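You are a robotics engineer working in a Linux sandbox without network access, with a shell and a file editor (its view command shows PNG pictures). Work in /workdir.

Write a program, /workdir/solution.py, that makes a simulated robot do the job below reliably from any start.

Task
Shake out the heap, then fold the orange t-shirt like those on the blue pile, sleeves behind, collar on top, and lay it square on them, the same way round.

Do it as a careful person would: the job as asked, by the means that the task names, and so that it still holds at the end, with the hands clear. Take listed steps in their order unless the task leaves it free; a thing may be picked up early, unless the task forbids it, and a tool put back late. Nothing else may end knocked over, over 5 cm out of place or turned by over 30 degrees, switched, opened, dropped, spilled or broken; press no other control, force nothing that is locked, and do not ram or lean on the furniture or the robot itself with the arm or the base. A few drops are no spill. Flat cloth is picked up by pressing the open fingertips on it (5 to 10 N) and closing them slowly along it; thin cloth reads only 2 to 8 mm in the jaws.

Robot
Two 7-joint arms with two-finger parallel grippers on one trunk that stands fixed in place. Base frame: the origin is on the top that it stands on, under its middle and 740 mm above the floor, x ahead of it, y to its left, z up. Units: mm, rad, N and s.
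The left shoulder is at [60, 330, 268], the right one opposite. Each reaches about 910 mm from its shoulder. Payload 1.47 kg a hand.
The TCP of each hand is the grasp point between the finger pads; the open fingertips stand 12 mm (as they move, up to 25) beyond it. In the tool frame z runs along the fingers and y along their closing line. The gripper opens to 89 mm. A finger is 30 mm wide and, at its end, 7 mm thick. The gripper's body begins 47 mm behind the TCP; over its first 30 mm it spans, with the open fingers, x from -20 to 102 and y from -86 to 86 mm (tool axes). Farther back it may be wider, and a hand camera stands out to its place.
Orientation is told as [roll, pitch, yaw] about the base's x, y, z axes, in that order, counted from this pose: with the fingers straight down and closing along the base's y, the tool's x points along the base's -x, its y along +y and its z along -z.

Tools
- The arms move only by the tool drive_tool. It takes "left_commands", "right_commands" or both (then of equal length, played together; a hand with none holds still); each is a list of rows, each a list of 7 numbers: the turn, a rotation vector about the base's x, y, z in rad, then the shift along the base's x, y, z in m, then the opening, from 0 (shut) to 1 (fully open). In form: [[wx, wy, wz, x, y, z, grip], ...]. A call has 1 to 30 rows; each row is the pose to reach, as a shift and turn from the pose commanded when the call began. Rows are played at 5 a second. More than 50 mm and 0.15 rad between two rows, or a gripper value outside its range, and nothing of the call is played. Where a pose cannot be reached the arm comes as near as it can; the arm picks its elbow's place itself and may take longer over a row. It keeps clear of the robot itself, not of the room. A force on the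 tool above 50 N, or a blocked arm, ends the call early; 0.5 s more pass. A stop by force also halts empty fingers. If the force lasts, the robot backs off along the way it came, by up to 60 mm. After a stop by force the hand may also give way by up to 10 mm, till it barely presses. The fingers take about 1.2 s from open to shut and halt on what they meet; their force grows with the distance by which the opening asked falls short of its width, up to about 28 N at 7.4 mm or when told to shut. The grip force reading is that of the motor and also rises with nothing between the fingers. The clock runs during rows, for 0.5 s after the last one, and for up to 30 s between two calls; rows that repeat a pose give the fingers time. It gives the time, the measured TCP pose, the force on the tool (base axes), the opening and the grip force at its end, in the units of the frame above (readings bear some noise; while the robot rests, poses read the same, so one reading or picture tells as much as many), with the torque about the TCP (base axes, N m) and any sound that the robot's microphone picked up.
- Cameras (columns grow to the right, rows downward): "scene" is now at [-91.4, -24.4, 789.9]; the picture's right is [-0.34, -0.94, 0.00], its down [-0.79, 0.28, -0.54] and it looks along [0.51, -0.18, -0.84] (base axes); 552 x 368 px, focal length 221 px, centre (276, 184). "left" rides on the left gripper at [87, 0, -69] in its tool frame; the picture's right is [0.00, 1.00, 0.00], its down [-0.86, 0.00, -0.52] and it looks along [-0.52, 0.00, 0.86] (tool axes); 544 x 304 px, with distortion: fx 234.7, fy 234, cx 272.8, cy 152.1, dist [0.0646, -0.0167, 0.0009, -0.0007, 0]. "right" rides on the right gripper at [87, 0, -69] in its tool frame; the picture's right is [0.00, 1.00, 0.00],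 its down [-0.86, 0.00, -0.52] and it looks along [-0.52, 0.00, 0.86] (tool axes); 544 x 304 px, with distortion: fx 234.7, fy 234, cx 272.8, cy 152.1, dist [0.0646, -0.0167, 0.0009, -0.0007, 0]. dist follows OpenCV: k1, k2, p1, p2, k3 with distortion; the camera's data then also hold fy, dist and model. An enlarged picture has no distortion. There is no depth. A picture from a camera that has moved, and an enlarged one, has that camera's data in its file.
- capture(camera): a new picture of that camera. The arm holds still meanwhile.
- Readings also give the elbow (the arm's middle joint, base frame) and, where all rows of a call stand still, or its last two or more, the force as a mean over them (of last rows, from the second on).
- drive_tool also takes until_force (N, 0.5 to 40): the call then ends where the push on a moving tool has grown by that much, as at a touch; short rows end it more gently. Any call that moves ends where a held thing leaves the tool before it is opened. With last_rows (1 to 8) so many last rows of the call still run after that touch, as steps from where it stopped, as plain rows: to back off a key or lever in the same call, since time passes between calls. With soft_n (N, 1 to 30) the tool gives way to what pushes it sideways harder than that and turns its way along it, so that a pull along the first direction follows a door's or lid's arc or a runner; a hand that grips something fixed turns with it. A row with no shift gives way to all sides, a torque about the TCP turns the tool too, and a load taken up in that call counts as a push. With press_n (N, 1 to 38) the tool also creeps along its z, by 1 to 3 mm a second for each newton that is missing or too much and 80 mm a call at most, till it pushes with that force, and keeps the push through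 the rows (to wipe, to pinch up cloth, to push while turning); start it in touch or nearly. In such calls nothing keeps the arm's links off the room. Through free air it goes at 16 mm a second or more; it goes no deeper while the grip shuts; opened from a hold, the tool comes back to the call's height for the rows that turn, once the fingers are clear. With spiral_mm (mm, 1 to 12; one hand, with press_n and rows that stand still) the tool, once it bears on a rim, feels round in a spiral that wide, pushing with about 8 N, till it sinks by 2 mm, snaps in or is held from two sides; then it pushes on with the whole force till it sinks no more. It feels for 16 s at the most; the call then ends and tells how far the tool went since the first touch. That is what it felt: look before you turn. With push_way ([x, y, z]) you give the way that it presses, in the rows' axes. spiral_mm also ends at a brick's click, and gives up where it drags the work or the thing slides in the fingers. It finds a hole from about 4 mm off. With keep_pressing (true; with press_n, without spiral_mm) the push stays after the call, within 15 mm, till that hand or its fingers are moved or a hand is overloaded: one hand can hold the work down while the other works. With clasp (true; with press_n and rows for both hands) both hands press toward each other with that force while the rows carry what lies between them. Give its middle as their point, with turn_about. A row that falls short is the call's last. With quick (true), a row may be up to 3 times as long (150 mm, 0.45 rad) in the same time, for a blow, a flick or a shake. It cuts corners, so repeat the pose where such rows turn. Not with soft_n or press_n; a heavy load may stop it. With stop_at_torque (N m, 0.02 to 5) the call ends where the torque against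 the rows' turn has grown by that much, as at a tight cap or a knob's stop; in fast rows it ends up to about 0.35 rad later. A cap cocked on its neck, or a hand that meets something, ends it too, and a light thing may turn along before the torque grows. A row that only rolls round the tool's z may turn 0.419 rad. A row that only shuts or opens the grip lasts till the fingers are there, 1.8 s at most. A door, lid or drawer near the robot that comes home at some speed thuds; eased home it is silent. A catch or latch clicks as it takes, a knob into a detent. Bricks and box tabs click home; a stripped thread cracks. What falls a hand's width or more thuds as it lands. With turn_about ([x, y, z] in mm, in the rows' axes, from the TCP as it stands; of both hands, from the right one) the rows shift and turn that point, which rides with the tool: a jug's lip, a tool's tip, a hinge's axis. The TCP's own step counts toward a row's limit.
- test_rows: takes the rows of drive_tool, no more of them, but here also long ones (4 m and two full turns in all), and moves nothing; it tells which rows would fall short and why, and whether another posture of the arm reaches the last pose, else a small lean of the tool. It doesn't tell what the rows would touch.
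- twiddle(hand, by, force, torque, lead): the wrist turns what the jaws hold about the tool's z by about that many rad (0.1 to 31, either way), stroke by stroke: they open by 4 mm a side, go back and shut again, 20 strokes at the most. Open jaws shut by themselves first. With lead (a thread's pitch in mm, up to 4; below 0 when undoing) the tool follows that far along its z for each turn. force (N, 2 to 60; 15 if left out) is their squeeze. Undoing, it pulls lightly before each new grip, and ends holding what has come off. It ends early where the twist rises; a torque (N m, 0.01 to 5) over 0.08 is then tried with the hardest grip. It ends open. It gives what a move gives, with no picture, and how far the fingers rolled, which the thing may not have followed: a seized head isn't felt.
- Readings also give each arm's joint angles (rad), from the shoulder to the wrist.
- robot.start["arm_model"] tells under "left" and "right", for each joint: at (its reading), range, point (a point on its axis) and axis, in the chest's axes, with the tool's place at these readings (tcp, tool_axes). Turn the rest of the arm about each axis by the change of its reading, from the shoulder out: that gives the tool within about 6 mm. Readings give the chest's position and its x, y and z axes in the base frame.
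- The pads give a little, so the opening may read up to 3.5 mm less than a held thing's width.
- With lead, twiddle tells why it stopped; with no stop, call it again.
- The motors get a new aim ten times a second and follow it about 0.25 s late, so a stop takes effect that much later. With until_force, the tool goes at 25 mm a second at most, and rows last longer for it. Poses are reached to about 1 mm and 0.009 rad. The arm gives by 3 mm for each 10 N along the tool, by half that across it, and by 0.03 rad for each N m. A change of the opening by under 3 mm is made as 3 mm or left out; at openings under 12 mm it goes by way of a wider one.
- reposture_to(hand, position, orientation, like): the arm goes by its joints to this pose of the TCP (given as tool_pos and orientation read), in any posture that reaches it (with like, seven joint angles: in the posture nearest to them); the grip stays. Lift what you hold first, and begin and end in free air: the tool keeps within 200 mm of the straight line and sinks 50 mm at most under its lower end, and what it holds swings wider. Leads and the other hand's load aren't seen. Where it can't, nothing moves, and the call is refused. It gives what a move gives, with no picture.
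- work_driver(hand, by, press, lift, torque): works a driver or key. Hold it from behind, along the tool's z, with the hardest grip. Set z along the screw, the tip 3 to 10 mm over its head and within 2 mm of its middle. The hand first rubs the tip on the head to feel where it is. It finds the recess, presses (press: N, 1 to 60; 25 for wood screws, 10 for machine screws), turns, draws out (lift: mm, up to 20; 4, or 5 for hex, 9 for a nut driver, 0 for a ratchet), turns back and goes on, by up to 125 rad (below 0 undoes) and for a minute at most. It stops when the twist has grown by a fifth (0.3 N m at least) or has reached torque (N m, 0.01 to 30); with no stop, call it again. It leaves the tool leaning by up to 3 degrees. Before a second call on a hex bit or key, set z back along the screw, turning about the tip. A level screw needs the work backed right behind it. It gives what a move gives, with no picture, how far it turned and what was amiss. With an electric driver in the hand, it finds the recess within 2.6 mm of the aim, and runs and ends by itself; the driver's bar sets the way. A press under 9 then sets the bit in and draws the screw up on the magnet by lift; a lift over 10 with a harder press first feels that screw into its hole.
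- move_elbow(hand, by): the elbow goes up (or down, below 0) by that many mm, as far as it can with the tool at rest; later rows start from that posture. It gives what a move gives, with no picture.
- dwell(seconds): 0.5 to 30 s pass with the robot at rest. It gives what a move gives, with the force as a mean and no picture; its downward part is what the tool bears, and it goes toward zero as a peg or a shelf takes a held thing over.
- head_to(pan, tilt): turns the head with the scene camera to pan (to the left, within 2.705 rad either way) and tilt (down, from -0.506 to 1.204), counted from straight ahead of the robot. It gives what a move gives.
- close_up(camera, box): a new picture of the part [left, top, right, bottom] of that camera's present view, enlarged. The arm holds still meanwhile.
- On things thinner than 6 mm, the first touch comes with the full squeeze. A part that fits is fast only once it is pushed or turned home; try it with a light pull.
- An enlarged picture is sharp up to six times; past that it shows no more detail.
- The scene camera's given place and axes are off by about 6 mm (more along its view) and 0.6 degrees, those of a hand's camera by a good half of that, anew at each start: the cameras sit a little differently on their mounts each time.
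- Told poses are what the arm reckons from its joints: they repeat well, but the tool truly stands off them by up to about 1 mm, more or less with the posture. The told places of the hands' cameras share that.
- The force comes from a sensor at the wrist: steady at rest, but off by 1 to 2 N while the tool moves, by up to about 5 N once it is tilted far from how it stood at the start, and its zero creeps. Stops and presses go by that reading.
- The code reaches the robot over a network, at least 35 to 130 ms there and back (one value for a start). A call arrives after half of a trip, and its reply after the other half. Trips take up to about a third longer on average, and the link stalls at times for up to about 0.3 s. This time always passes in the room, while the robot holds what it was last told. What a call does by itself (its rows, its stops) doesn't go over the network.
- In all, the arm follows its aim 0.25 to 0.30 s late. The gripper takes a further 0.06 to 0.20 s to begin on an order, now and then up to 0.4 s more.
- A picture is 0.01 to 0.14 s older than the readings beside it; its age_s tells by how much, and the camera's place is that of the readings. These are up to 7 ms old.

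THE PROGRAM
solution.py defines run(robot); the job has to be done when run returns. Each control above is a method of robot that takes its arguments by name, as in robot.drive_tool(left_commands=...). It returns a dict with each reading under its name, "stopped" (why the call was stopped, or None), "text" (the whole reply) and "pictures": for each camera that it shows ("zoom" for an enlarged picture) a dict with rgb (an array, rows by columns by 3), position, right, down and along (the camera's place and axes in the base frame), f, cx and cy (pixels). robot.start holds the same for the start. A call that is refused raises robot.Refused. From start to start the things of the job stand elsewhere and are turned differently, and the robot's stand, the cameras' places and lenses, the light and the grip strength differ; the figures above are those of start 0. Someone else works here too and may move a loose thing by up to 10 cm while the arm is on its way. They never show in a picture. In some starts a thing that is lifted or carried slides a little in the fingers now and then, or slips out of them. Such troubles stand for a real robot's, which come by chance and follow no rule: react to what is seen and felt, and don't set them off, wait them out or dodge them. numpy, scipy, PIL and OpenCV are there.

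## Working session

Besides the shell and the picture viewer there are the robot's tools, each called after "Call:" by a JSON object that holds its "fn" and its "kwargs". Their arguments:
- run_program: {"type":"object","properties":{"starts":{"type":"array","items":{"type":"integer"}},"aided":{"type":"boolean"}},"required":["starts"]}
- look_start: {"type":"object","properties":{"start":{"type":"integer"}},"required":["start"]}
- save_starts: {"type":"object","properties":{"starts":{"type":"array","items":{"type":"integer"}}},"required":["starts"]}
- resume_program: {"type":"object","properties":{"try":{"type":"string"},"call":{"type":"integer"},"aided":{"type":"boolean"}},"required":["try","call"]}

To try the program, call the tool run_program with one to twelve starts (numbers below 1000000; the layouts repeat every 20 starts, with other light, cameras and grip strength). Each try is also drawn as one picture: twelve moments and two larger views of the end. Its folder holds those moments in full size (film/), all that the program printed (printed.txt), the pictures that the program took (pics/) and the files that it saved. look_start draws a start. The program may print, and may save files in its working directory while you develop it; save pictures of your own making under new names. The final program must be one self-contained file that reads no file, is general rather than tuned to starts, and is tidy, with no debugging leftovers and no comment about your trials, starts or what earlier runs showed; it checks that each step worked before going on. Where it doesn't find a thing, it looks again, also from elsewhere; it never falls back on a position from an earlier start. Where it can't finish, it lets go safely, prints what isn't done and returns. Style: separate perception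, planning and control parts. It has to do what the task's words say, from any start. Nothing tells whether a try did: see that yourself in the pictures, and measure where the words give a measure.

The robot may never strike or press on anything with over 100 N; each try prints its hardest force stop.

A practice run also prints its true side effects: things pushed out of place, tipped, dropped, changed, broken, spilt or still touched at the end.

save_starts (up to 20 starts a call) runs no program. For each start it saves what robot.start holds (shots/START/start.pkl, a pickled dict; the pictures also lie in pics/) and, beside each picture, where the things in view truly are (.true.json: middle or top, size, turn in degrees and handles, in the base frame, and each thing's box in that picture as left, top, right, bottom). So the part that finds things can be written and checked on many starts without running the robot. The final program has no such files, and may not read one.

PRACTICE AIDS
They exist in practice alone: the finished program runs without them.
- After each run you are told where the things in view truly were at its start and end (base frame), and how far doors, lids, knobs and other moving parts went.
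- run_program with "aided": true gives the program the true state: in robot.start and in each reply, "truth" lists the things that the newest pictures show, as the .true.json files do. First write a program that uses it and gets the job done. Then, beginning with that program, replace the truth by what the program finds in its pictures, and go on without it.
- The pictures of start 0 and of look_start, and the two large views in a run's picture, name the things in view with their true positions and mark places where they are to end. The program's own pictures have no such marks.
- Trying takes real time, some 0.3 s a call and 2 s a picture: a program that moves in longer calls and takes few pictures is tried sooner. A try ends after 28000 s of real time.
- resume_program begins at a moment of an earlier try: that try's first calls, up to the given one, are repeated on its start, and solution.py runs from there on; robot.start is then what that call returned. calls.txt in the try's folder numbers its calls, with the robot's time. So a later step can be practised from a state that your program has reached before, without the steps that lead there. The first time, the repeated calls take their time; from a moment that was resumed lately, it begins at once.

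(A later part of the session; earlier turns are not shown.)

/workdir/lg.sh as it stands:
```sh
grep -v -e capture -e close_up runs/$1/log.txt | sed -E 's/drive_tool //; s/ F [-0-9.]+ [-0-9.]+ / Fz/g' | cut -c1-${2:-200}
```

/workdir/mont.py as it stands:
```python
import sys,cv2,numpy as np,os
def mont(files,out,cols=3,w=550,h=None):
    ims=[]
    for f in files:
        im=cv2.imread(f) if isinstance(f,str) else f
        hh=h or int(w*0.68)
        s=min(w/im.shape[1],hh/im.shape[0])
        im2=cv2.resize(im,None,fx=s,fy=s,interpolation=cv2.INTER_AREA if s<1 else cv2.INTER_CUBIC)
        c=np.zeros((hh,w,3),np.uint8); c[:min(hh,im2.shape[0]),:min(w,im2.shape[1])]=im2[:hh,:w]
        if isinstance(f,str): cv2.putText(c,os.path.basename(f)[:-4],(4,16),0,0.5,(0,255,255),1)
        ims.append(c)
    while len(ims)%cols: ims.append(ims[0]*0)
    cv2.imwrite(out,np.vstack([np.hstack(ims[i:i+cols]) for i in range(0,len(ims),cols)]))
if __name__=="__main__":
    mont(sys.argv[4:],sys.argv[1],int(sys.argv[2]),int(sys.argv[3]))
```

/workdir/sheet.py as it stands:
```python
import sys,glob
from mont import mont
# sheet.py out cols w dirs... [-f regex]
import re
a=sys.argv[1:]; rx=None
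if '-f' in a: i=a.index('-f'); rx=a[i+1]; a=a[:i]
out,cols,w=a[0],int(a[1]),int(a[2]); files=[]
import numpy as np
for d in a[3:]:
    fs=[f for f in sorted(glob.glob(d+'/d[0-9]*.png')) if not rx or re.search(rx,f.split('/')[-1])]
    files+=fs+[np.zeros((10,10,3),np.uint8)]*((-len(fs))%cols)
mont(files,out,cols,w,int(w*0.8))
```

View /workdir/s.png

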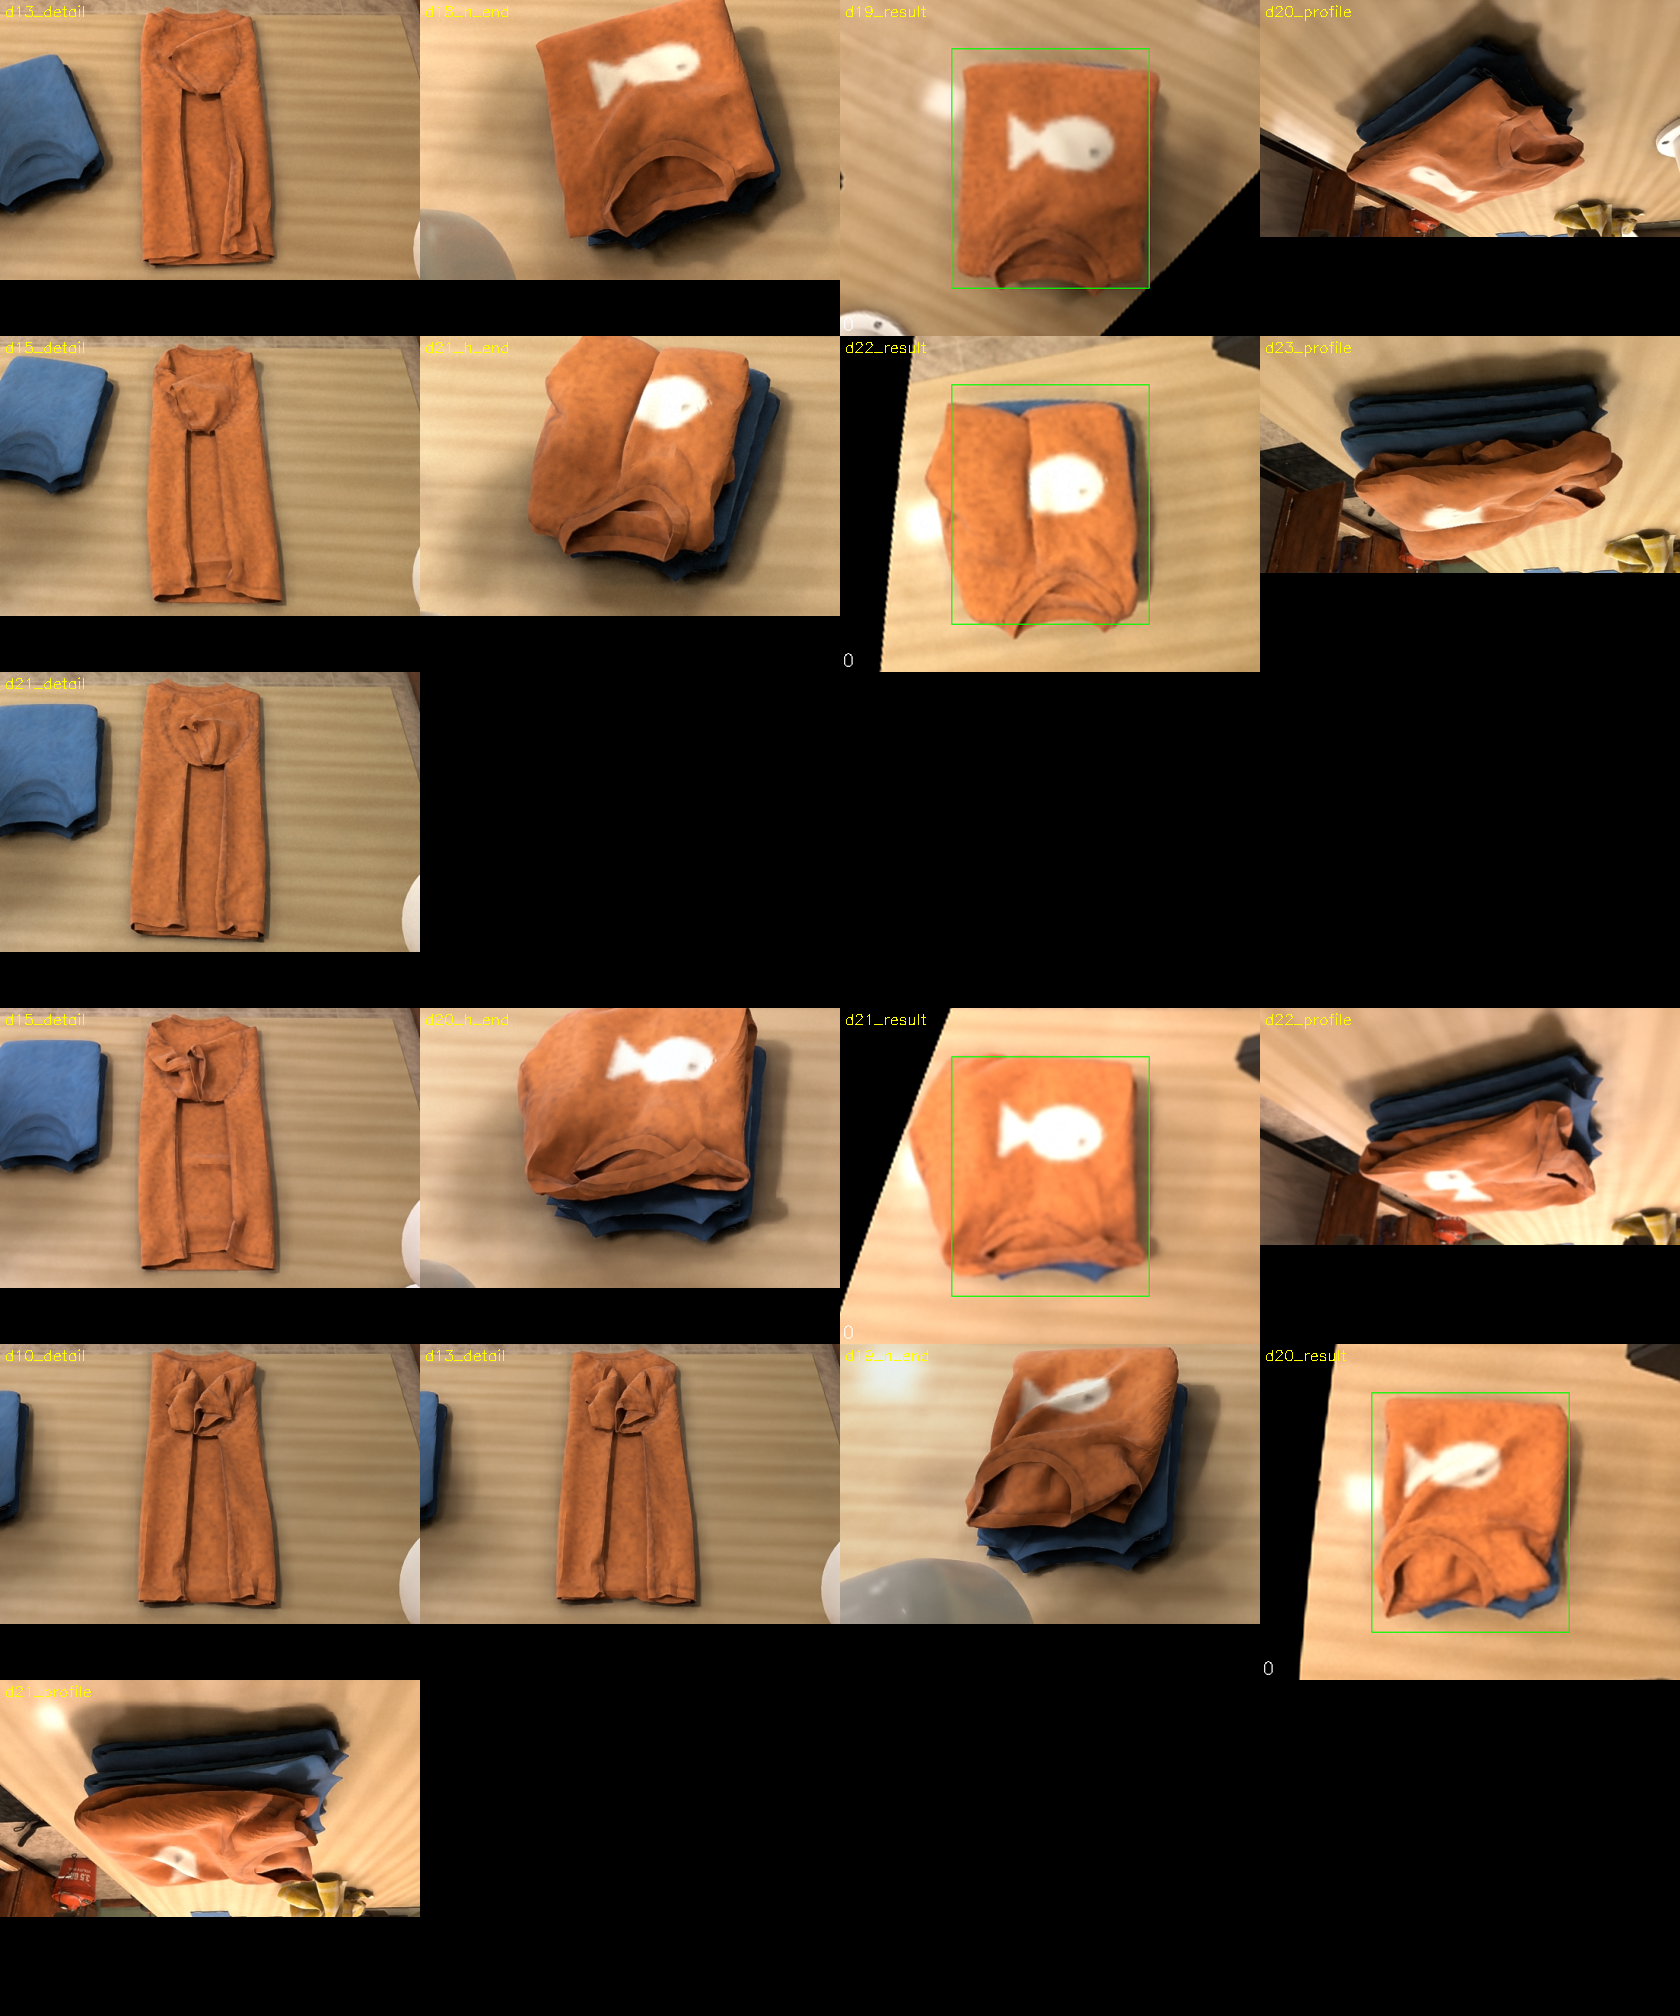

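```bash
cd /workdir && python3 sheet.py s.png 6 330 runs/017_start{153,167,196,209,222} -f 'drape|h_strip|hem_on|h_down|h_end'; ls runs/017_start153 runs/017_start153/film runs/017_start153/pics | head -90
```

```text
runs/017_start153:
calls.txt
d01_spread.png
d02_tips.png
d03_spread.png
d04_hem.png
d05_spread.png
d06_shoulders.png
d07_spread.png
d08_side.png
d09_left_folded.png
d10_left_folded.png
d11_side.png
d12_strip.png
d13_detail.png
d14_drape.png
d15_h_strip.png
d16_hem_on.png
d17_h_down.png
d18_h_end.png
d19_result.png
d20_profile.png
film
film.png
log.txt
pics
printed.txt
solution.py

runs/017_start153/film:
00_0s.png
01_13s.png
02_30s.png
03_66s.png
04_87s.png
05_103s.png
06_135s.png
07_161s.png
08_186s.png
09_219s.png
10_260s.png
11_292s.png

runs/017_start153/pics:
000_left.json
000_left.png
000_right.json
000_right.png
000_scene.json
000_scene.png
006_scene.json
006_scene.png
007_zoom.json
007_zoom.png
008_scene.json
008_scene.png
011_left.json
011_left.png
015_left.json
015_left.png
019_left.json
019_left.png
022_scene.json
022_scene.png
023_scene.json
023_scene.png
024_zoom.json
024_zoom.png
027_right.json
027_right.png
034_left.json
034_left.png
035_right.json
035_right.png
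053_scene.json
053_scene.png
054_scene.json
054_scene.png
055_zoom.json
055_zoom.png
060_left.json
060_left.png
061_right.json
061_right.png
078_scene.json
078_scene.png
079_scene.json
079_scene.png
080_zoom.json
080_zoom.png
```

View /workdir/s.png

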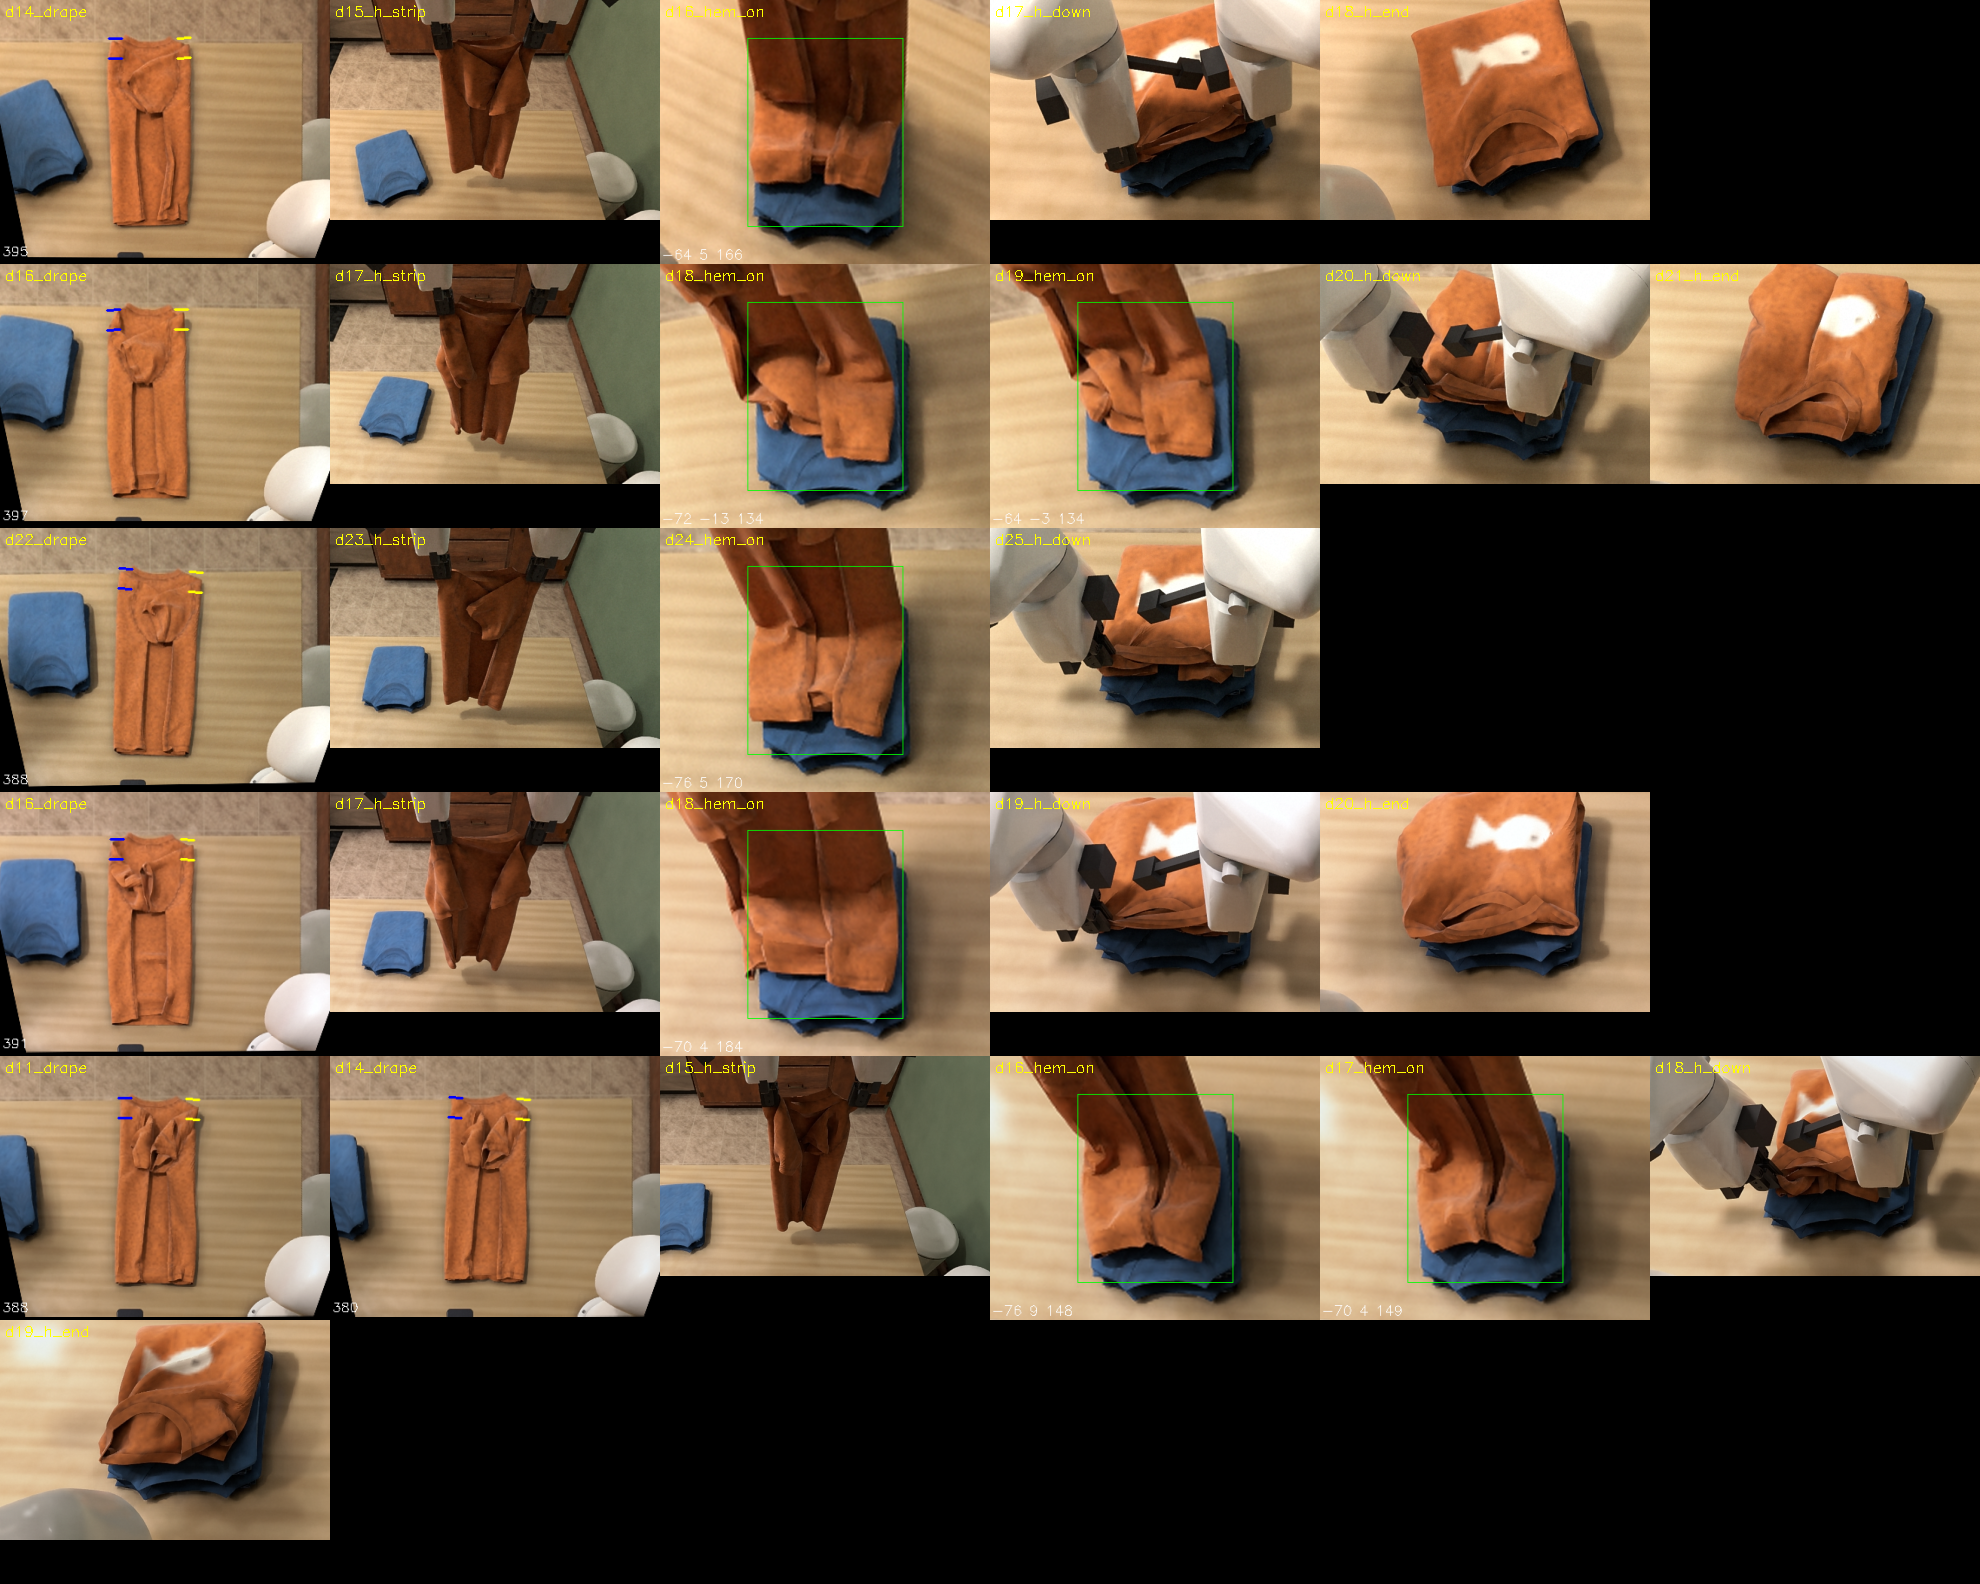

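```bash
cd /workdir && ls -t | head -80; ls runs | tr '\n' ' '; for d in runs/00[3-9]* runs/010*; do echo $d $(ls $d | grep -E '^d[0-9]' | sed -E 's/^d[0-9]+_//; s/.png//' | tr '\n' ' '); done
```

```text
s.png
runs
tmp
solution.py
mock.py
back.py
src
src_013
off.py
ed.py
src_011
lg.sh
sheet.py
b.sh
build.py
lib1.py
kin.py
tv.py
mont.py
lib0.py
shots
pics
start0
002_start1 003_start3 004_start3 004_start5 005_start0 005_start1 005_start10 005_start11 005_start2 005_start3 005_start4 005_start5 005_start6 005_start7 005_start8 005_start9 006_start0 006_start24 006_start25 006_start46 006_start48 006_start5 007_start108 007_start28 007_start45 007_start68 007_start8 007_start85 008_start0 008_start1 008_start2 008_start3 008_start4 008_start5 008_start6 008_start7 008_start8 008_start9 009_start10 009_start11 009_start12 009_start13 009_start14 009_start15 009_start16 009_start17 009_start18 009_start19 010_start0 010_start112 010_start22 010_start43 010_start66 010_start85 011_start0 011_start112 011_start22 011_start43 011_start66 011_start85 012_start0 013_start0 013_start108 013_start32 013_start53 013_start78 013_start87 014_start1 014_start108 014_start32 014_start53 014_start65 014_start87 015_start13 015_start33 015_start53 016_start13 016_start32 016_start48 017_start132 017_start153 017_start167 017_start196 017_start209 017_start222 runs/003_start3
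runs/004_start3
runs/004_start5
runs/005_start0
runs/005_start1
runs/005_start10
runs/005_start11
runs/005_start2
runs/005_start3
runs/005_start4
runs/005_start5
runs/005_start6
runs/005_start7
runs/005_start8
runs/005_start9
runs/006_start0 heap lay1 lay2 lay3
runs/006_start24 heap lay1 lay2 lay3
runs/006_start25 heap lay1 lay2 lay3
runs/006_start46 heap lay1 lay2 lay3
runs/006_start48 heap lay1 lay2 lay3
runs/006_start5 heap lay1 lay2 lay3
runs/007_start108 heap laySS layHH laysh fold fold
runs/007_start28 heap laySS layHH laysh fold fold
runs/007_start45 heap laySS layHH laysh fold fold
runs/007_start68 heap laySS layHH laysh fold fold
runs/007_start8 heap laySS layHH laysh fold fold
runs/007_start85 heap laySS layHH laysh fold fold
runs/008_start0
runs/008_start1
runs/008_start2
runs/008_start3
runs/008_start4
runs/008_start5
runs/008_start6
runs/008_start7
runs/008_start8
runs/008_start9
runs/009_start10
runs/009_start11
runs/009_start12
runs/009_start13
runs/009_start14
runs/009_start15
runs/009_start16
runs/009_start17
runs/009_start18
runs/009_start19
runs/010_start0
runs/010_start112
runs/010_start22
runs/010_start43
runs/010_start66
runs/010_start85
```

```bash
cd /workdir && for d in runs/011* runs/013* runs/014*; do echo $d $(ls $d | grep -E '^d[0-9]' | sed -E 's/^d[0-9]+_//; s/.png//' | tr '\n' ' '); done; python3 sheet.py s.png 6 330 runs/014_start{1,32,65,108} runs/013_start{0,108,32,78} -f 'detail|h_strip|h_end'
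```

```text
runs/011_start0 spread tips h_tips spread hem h_hem spread side left_folded side strip detail drape h_strip h_over h_turn h_down h_end
runs/011_start112 spread tips h_tips spread hem h_hem spread shoulders h_shoulders spread hem spread hem h_hem spread shoulders h_shoulders spread hem h_hem spread shoulders h_shoulders spread shoulders_again h_shoulders_again spread shoulders h_shoulders spread hem
runs/011_start22 spread tips h_tips spread shoulders h_shoulders spread hem h_hem spread side left_folded side strip detail half strip detail half strip detail half strip detail half strip detail half strip detail half
runs/011_start43 spread tips h_tips spread hem h_hem spread shoulders h_shoulders spread side left_folded left_folded side strip detail drape h_strip h_over h_turn h_down h_end
runs/011_start66 spread tips h_tips spread hem h_hem spread shoulders h_shoulders spread side left_folded side strip detail half
runs/011_start85 spread tips h_tips spread hem h_hem spread side h_side spread shoulders h_shoulders spread side left_folded side strip detail drape h_strip h_over h_turn h_down h_end
runs/013_start0 spread tips spread hem spread side left_folded side strip detail drape h_strip hem_on hem_on h_down h_end result
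runs/013_start108 spread tips spread hem spread shoulders spread hem spread side left_folded side strip detail drape strip detail drape strip detail spread shoulders
runs/013_start32 spread tips spread hem spread shoulders spread side left_folded left_folded side strip detail drape strip detail drape strip detail drape strip detail drape
runs/013_start53 spread tips spread hem spread shoulders spread side left_folded left_folded side strip detail drape h_strip hem_on h_down h_end result
runs/013_start78 spread tips spread hem spread side left_folded side strip detail drape h_strip hem_on hem_on hem_on h_down h_end result
runs/013_start87 spread tips spread hem spread side spread shoulders spread shoulders_again spread hem spread shoulders spread side left_folded left_folded side
runs/014_start1 spread tips spread hem spread side left_folded left_folded side strip detail drape h_strip hem_on hem_on hem_on h_down h_end result
runs/014_start108 spread tips spread hem spread shoulders spread side left_folded side strip detail drape h_strip hem_on h_down h_end result
runs/014_start32 spread tips spread hem spread shoulders spread side left_folded left_folded side strip detail drape h_strip hem_on hem_on hem_on h_down h_end result
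runs/014_start53 spread tips spread hem spread side left_folded left_folded side left_folded side left_folded side spread tips spread tips spread hem
runs/014_start65 spread tips spread hem spread side spread hem spread side left_folded side strip detail drape h_strip hem_on h_down h_end result
runs/014_start87 spread tips spread hem spread side spread shoulders spread side spread side spread side spread side spread tips spread hem
```

View /workdir/s.png

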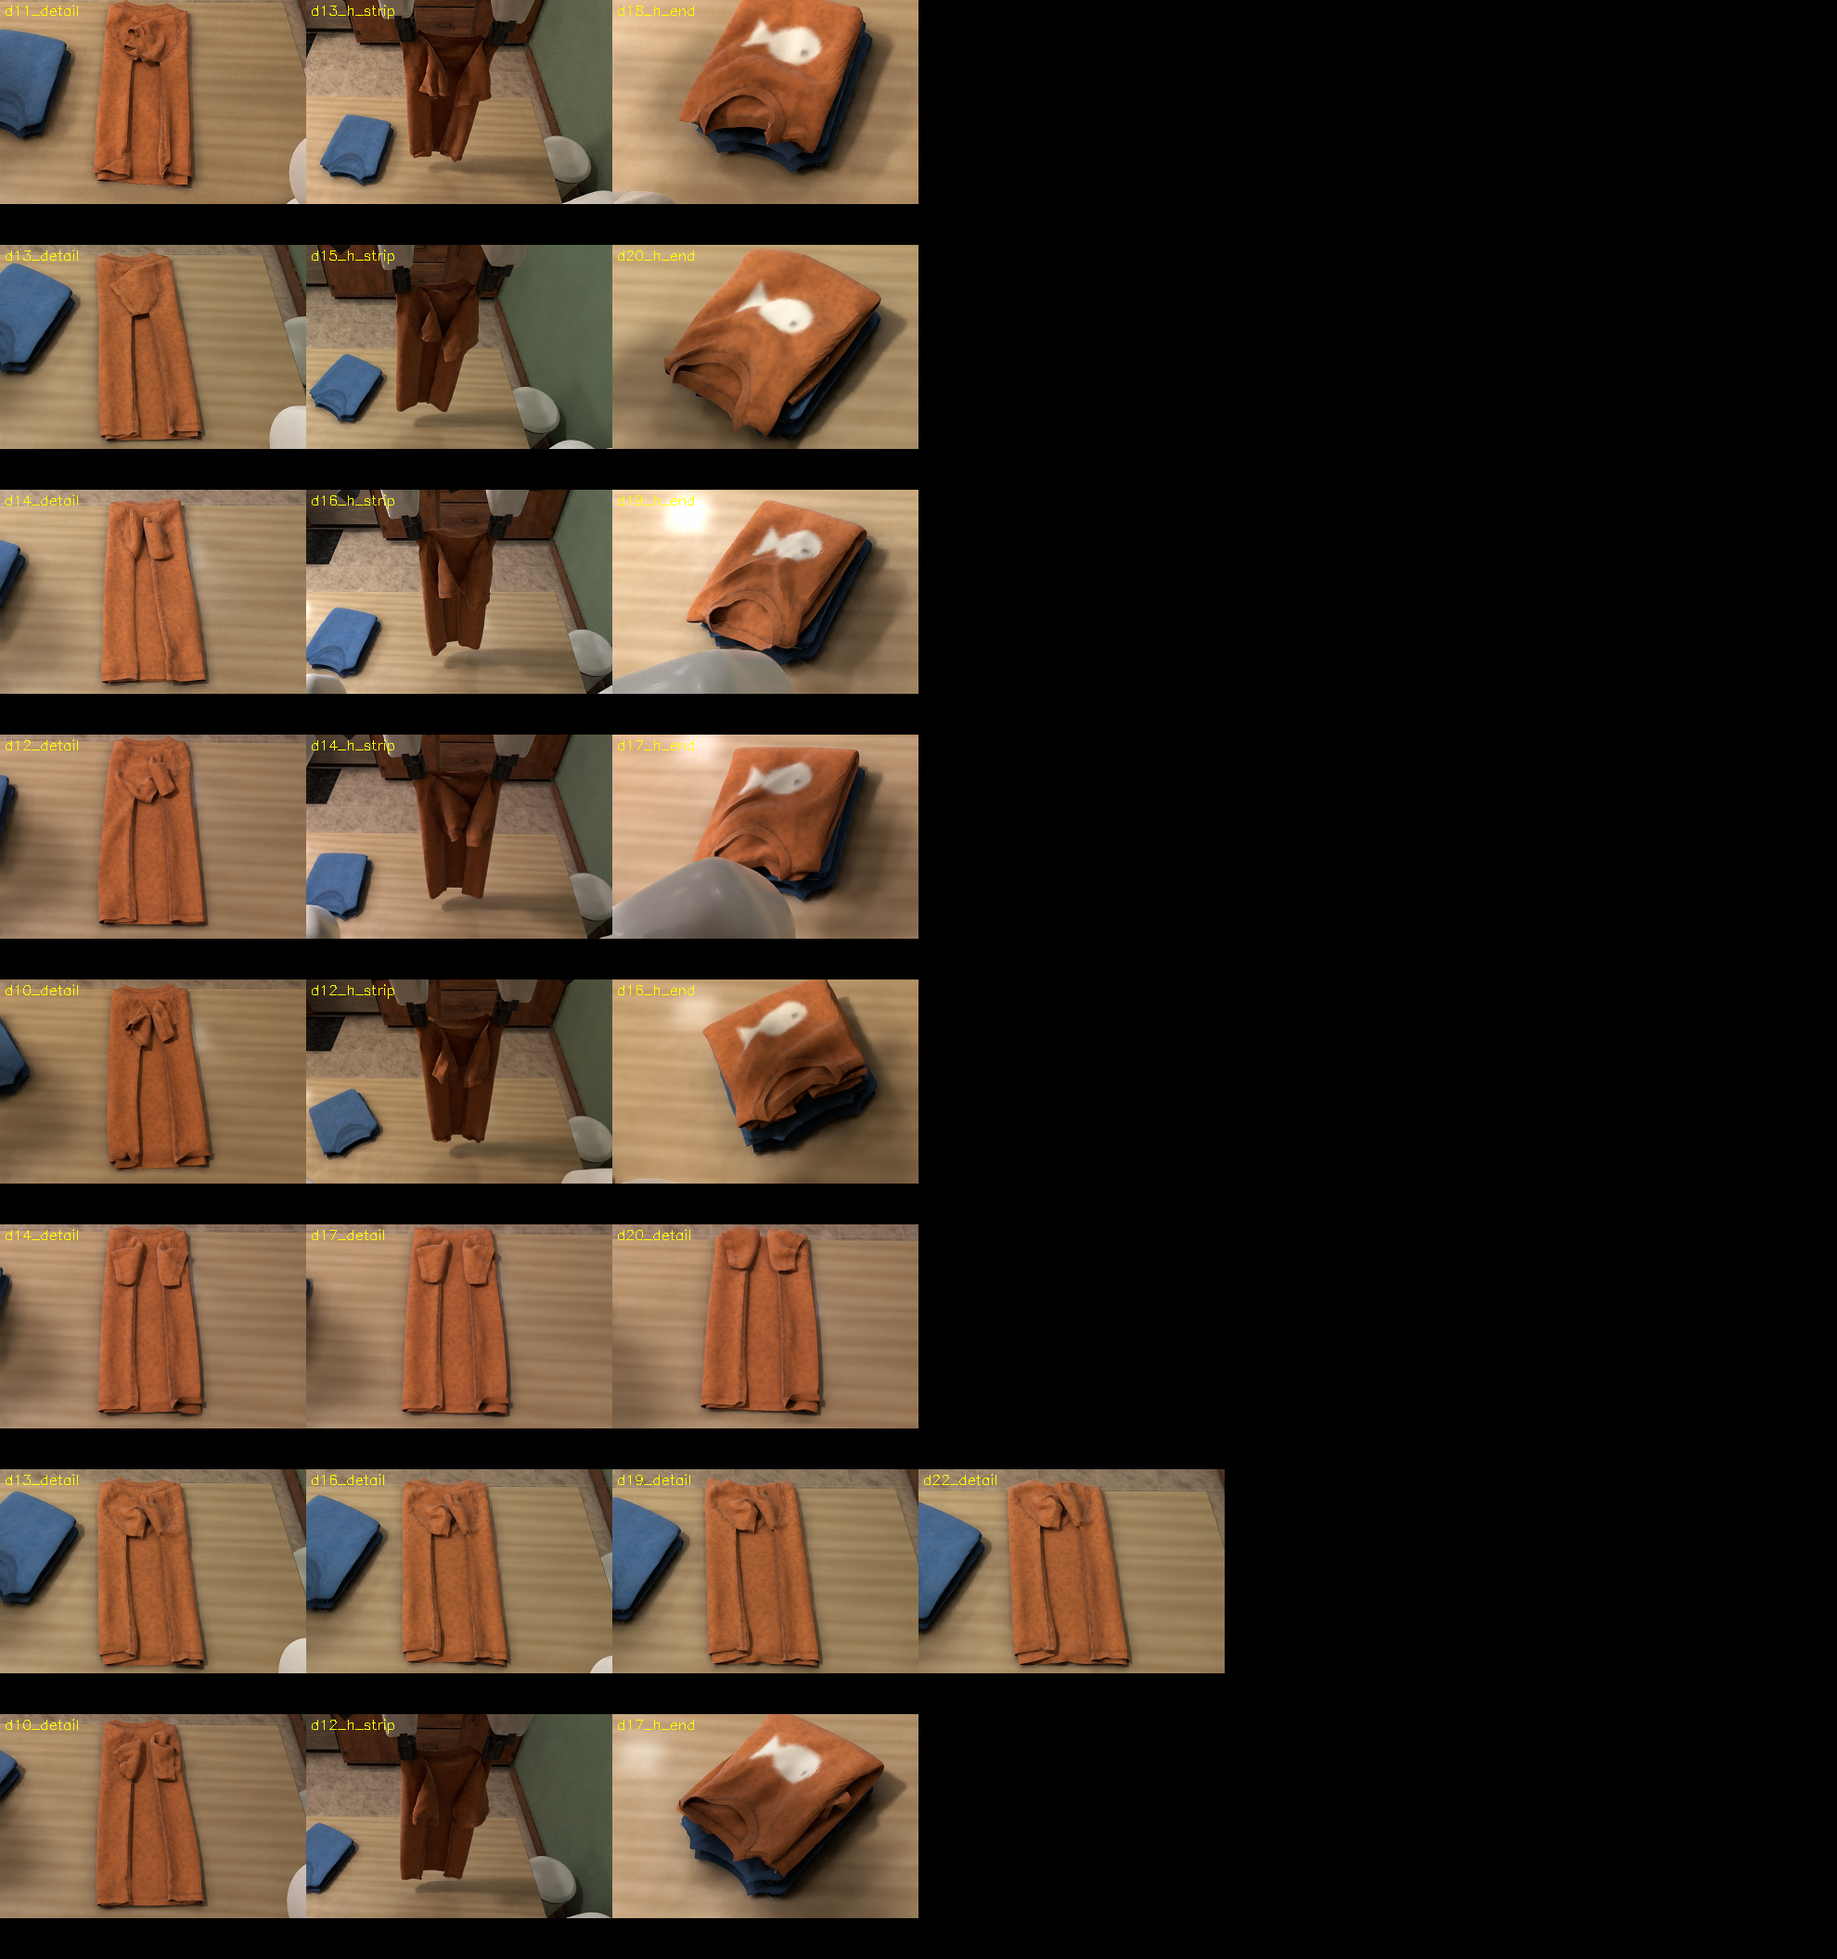

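```bash
cd /workdir && sh lg.sh 011_start22 230 | grep -A14 -m2 ' half ' | cut -c1-230; echo; sh lg.sh 011_start66 230 | grep -A24 -m1 ' half ' | cut -c1-230; grep -n -A32 'def fold_half\|def half' src_011/job.py | head -80
```

```text
  SHOW 16 half  print 0.0
[77] t=137.8 real=5 stopped in row 6 (left hand): the arm was blocked (upper arm on something outside); the commanded pose is now  |l 227 144 230 Fz1.1 w39.2 q -0.3 -1.0 0.8 2.5 0.6 1.6 1.4 |r 182 -134 213 Fz-0.2 w38.4 q -0.3 -1.2
  TROUBLE stopped in row 6 (left hand): the arm was blocked (upper arm on something outside); the commanded pose is now the measured one
[78] t=138.8 real=2  |l 228 148 230 Fz0.0 w45.1 q -0.3 -1.0 0.8 2.5 0.6 1.6 1.3 |r 193 -148 220 Fz0.0 w45.6 q -0.3 -1.2 0.9 2.5 0.6 1.8 1.6
[79] t=140.6 real=2  |l 381 480 301 Fz0.1 w45.1 q -0.7 -0.4 0.2 2.2 0.1 1.3 0.6 |r 380 -481 300 Fz-0.4 w45.6 q -0.8 -0.5 0.3 2.2 0.1 1.3 0.9
[80] t=141.7 real=1  |l 379 480 300 Fz0.0 w45.1 q -0.7 -0.4 0.2 2.2 0.1 1.3 0.6 |r 380 -479 300 Fz-0.1 w45.6 q -0.8 -0.5 0.3 2.2 0.1 1.3 0.9
  SHOW 17 strip 435 194 92 print 0.0
  TRUTH strip [[160, -65, 11], [163, 11, 22], [453, -4, 15], [451, -107, 27]] neck [576.0, -34.0, 2.0] open 0.54 top 38.0 {}
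  PILE [367.0, 308.0, 31.0] 93.0
  SHOW 19 half  print 0.0
[83] t=146.1 real=5 stopped in row 6 (left hand): the arm was blocked (upper arm on something outside); the commanded pose is now  |l 211 132 226 Fz-0.5 w39.2 q -0.3 -1.1 0.9 2.5 0.6 1.7 1.6 |r 208 -178 230 Fz-0.4 w39.7 q -0.3 -1.
  TROUBLE stopped in row 6 (left hand): the arm was blocked (upper arm on something outside); the commanded pose is now the measured one
[84] t=148.3 real=2 stopped in row 2 (left hand): the arm was blocked (upper arm on something outside); the commanded pose is now  |l 226 132 226 Fz-0.1 w45.1 q -0.3 -1.1 0.9 2.5 0.6 1.7 1.6 |r 209 -178 230 Fz0.0 w45.6 q -0.4 -1.1
  TROUBLE 2 stopped in row 2 (left hand): the arm was blocked (upper arm on something outside); the commanded pose is now the measured one
[85] t=149.2 real=1  |l 225 133 226 Fz-0.1 w45.1 q -0.3 -1.1 0.9 2.5 0.7 1.6 1.6 |r 209 -178 230 Fz0.2 w45.6 q -0.4 -1.1 0.8 2.5 0.5 1.8 1.7
[86] t=151.6 real=3  |l 379 480 299 Fz0.0 w45.1 q -0.8 -0.5 0.3 2.3 0.1 1.3 0.9 |r 380 -479 301 Fz0.0 w45.6 q -0.8 -0.4 0.3 2.2 0.1 1.3 1.1
  SHOW 20 strip 435 194 92 print 0.0
  TRUTH strip [[160, -65, 11], [163, 11, 22], [453, -4, 15], [451, -107, 27]] neck [576.0, -34.0, 2.0] open 0.54 top 38.0 {}
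  PILE [367.0, 308.0, 31.0] 93.0
  SHOW 22 half  print 0.0
[89] t=155.0 real=3 stopped in row 6 (left hand): the arm was blocked (upper arm on something outside); the commanded pose is now  |l 223 129 227 Fz-0.2 w39.2 q -0.4 -1.1 0.9 2.5 0.7 1.7 1.6 |r 201 -169 227 Fz0.0 w39.7 q -0.3 -1.1
  TROUBLE stopped in row 6 (left hand): the arm was blocked (upper arm on something outside); the commanded pose is now the measured one
[90] t=156.1 real=1  |l 224 129 227 Fz-0.1 w45.1 q -0.3 -1.1 0.9 2.5 0.7 1.7 1.6 |r 201 -169 227 Fz-0.2 w45.6 q -0.3 -1.1 0.9 2.5 0.5 1.8 1.7
[91] t=157.9 real=2  |l 380 481 300 Fz0.0 w45.1 q -0.9 -0.5 0.3 2.2 0.1 1.3 0.9 |r 380 -480 300 Fz-0.2 w45.6 q -0.8 -0.4 0.3 2.2 0.1 1.3 1.1

  SHOW 16 half  print 0.0
[77] t=141.7 real=2 stopped in row 6 (left hand): the arm was blocked (upper arm on something outside); the commanded pose is now  |l 207 106 221 Fz-0.7 w39.2 q -0.1 -1.0 0.9 2.5 0.6 1.6 1.7 |r 207 -159 223 Fz0.1 w39.2 q -0.0 -0.9
  TROUBLE stopped in row 6 (left hand): the arm was blocked (upper arm on something outside); the commanded pose is now the measured one
[78] t=142.6 real=1 stopped in row 2 (left hand): the arm was blocked (upper arm on something outside); the commanded pose is now  |l 208 107 220 Fz0.0 w45.1 q -0.1 -1.0 0.8 2.5 0.6 1.6 1.7 |r 208 -159 224 Fz0.0 w45.1 q -0.1 -0.9 
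  TROUBLE 2 stopped in row 2 (left hand): the arm was blocked (upper arm on something outside); the commanded pose is now the measured one
[79] t=144.3 real=2 stopped in row 1 (left hand): the arm was blocked (upper arm on something outside); the commanded pose is now  |l 211 108 220 Fz-0.1 w45.1 q -0.1 -0.9 0.8 2.5 0.6 1.5 1.8 |r 208 -159 223 Fz-0.1 w45.1 q -0.1 -0.
Traceback (most recent call last):
  File "solution.py", line 1109, in run
    job.step(job.eyes.cloth() if job.step != job.check else None)
    ~~~~~~~~^^^^^^^^^^^^^^^^^^^^^^^^^^^^^^^^^^^^^^^^^^^^^^^^^^^^^
  File "solution.py", line 1042, in fold_half
    self.hands.pinch(cloth, grips)
    ~~~~~~~~~~~~~~~~^^^^^^^^^^^^^^
  File "solution.py", line 873, in pinch
    self.hover(grips, line)
    ~~~~~~~~~~^^^^^^^^^^^^^
  File "solution.py", line 868, in hover
    self.arms.move({hand: [dict(p=(*g.place, 210), yaw=yaw, lean=(0, 0), w=g.opening), dict(z=self.HOVER)]
    ~~~~~~~~~~~~~~^^^^^^^^^^^^^^^^^^^^^^^^^^^^^^^^^^^^^^^^^^^^^^^^^^^^^^^^^^^^^^^^^^^^^^^^^^^^^^^^^^^^^^^^
  File "solution.py", line 688, in move
    if self.play(poses, options):
       ~~~~~~~~~^^^^^^^^^^^^^^^^
  File "solution.py", line 731, in play
85:    def fold_half(self, cloth):
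86-        box = self.strip(cloth)
87-        grips = end_grips(cloth, box, -1, 12, 40)
88-        show(self, cloth, "half", [], grips)  #DBG
89-        self.hands.pinch(cloth, grips)
90-        self.hands.turn_over(box.frame.along, [(420 - 2 * (12 + grips[0].drag())) / 2] * 2, 0.1)
91-        self.step = self.stack
92-
93-    def stack(self, cloth):
94-        box = Box(cloth.outline, 0.0)
95-        detail(self, cloth)  #DBG
96-        self.pile = self.eyes.pile()
97-        grips = end_grips(cloth, box, 1, 14, 46)
98-        show(self, cloth, "packet", [], grips, [box.length, box.width, box.fill * 100])  #DBG
99-        hands, frame, top = self.hands, self.pile.frame, self.pile.top + TIP
100-        hands.pinch(cloth, grips, frame.angle + PI / 2, level=8)
101-        held = 17 + 14 + grips[0].drag()
102-        hanging = box.length - held
103-        end = held - box.length / 2
104-        middle = hands.line()[0]
105-        lifted = middle[:2] - box.frame.along * hanging * 0.8
106-        hands.carry([(*lifted, TIP + hanging), (*lifted, top + hanging + 70)], step=35)
107-        hang(self, "packet")  #DBG
108-        hands.carry([(*frame.place((end + hanging + 35, 0)), top + hanging + 50)], frame.angle + PI / 2, step=35, hold=3)
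109-        hang(self, "over", self.pile)  #DBG
110-        hands.carry([(*frame.place((end + s, 0)), top + h) for s, h in ((hanging + 15, hanging + 5), (25, 28), (0, 18))], step=25)
111-        hang(self, "down", self.pile)  #DBG
112-        hands.release(-frame.along)
113-        self.step = self.check
114-
115-    def drape(self, cloth):
116-        box = self.strip(cloth)
117-        self.pile = self.eyes.pile()
```

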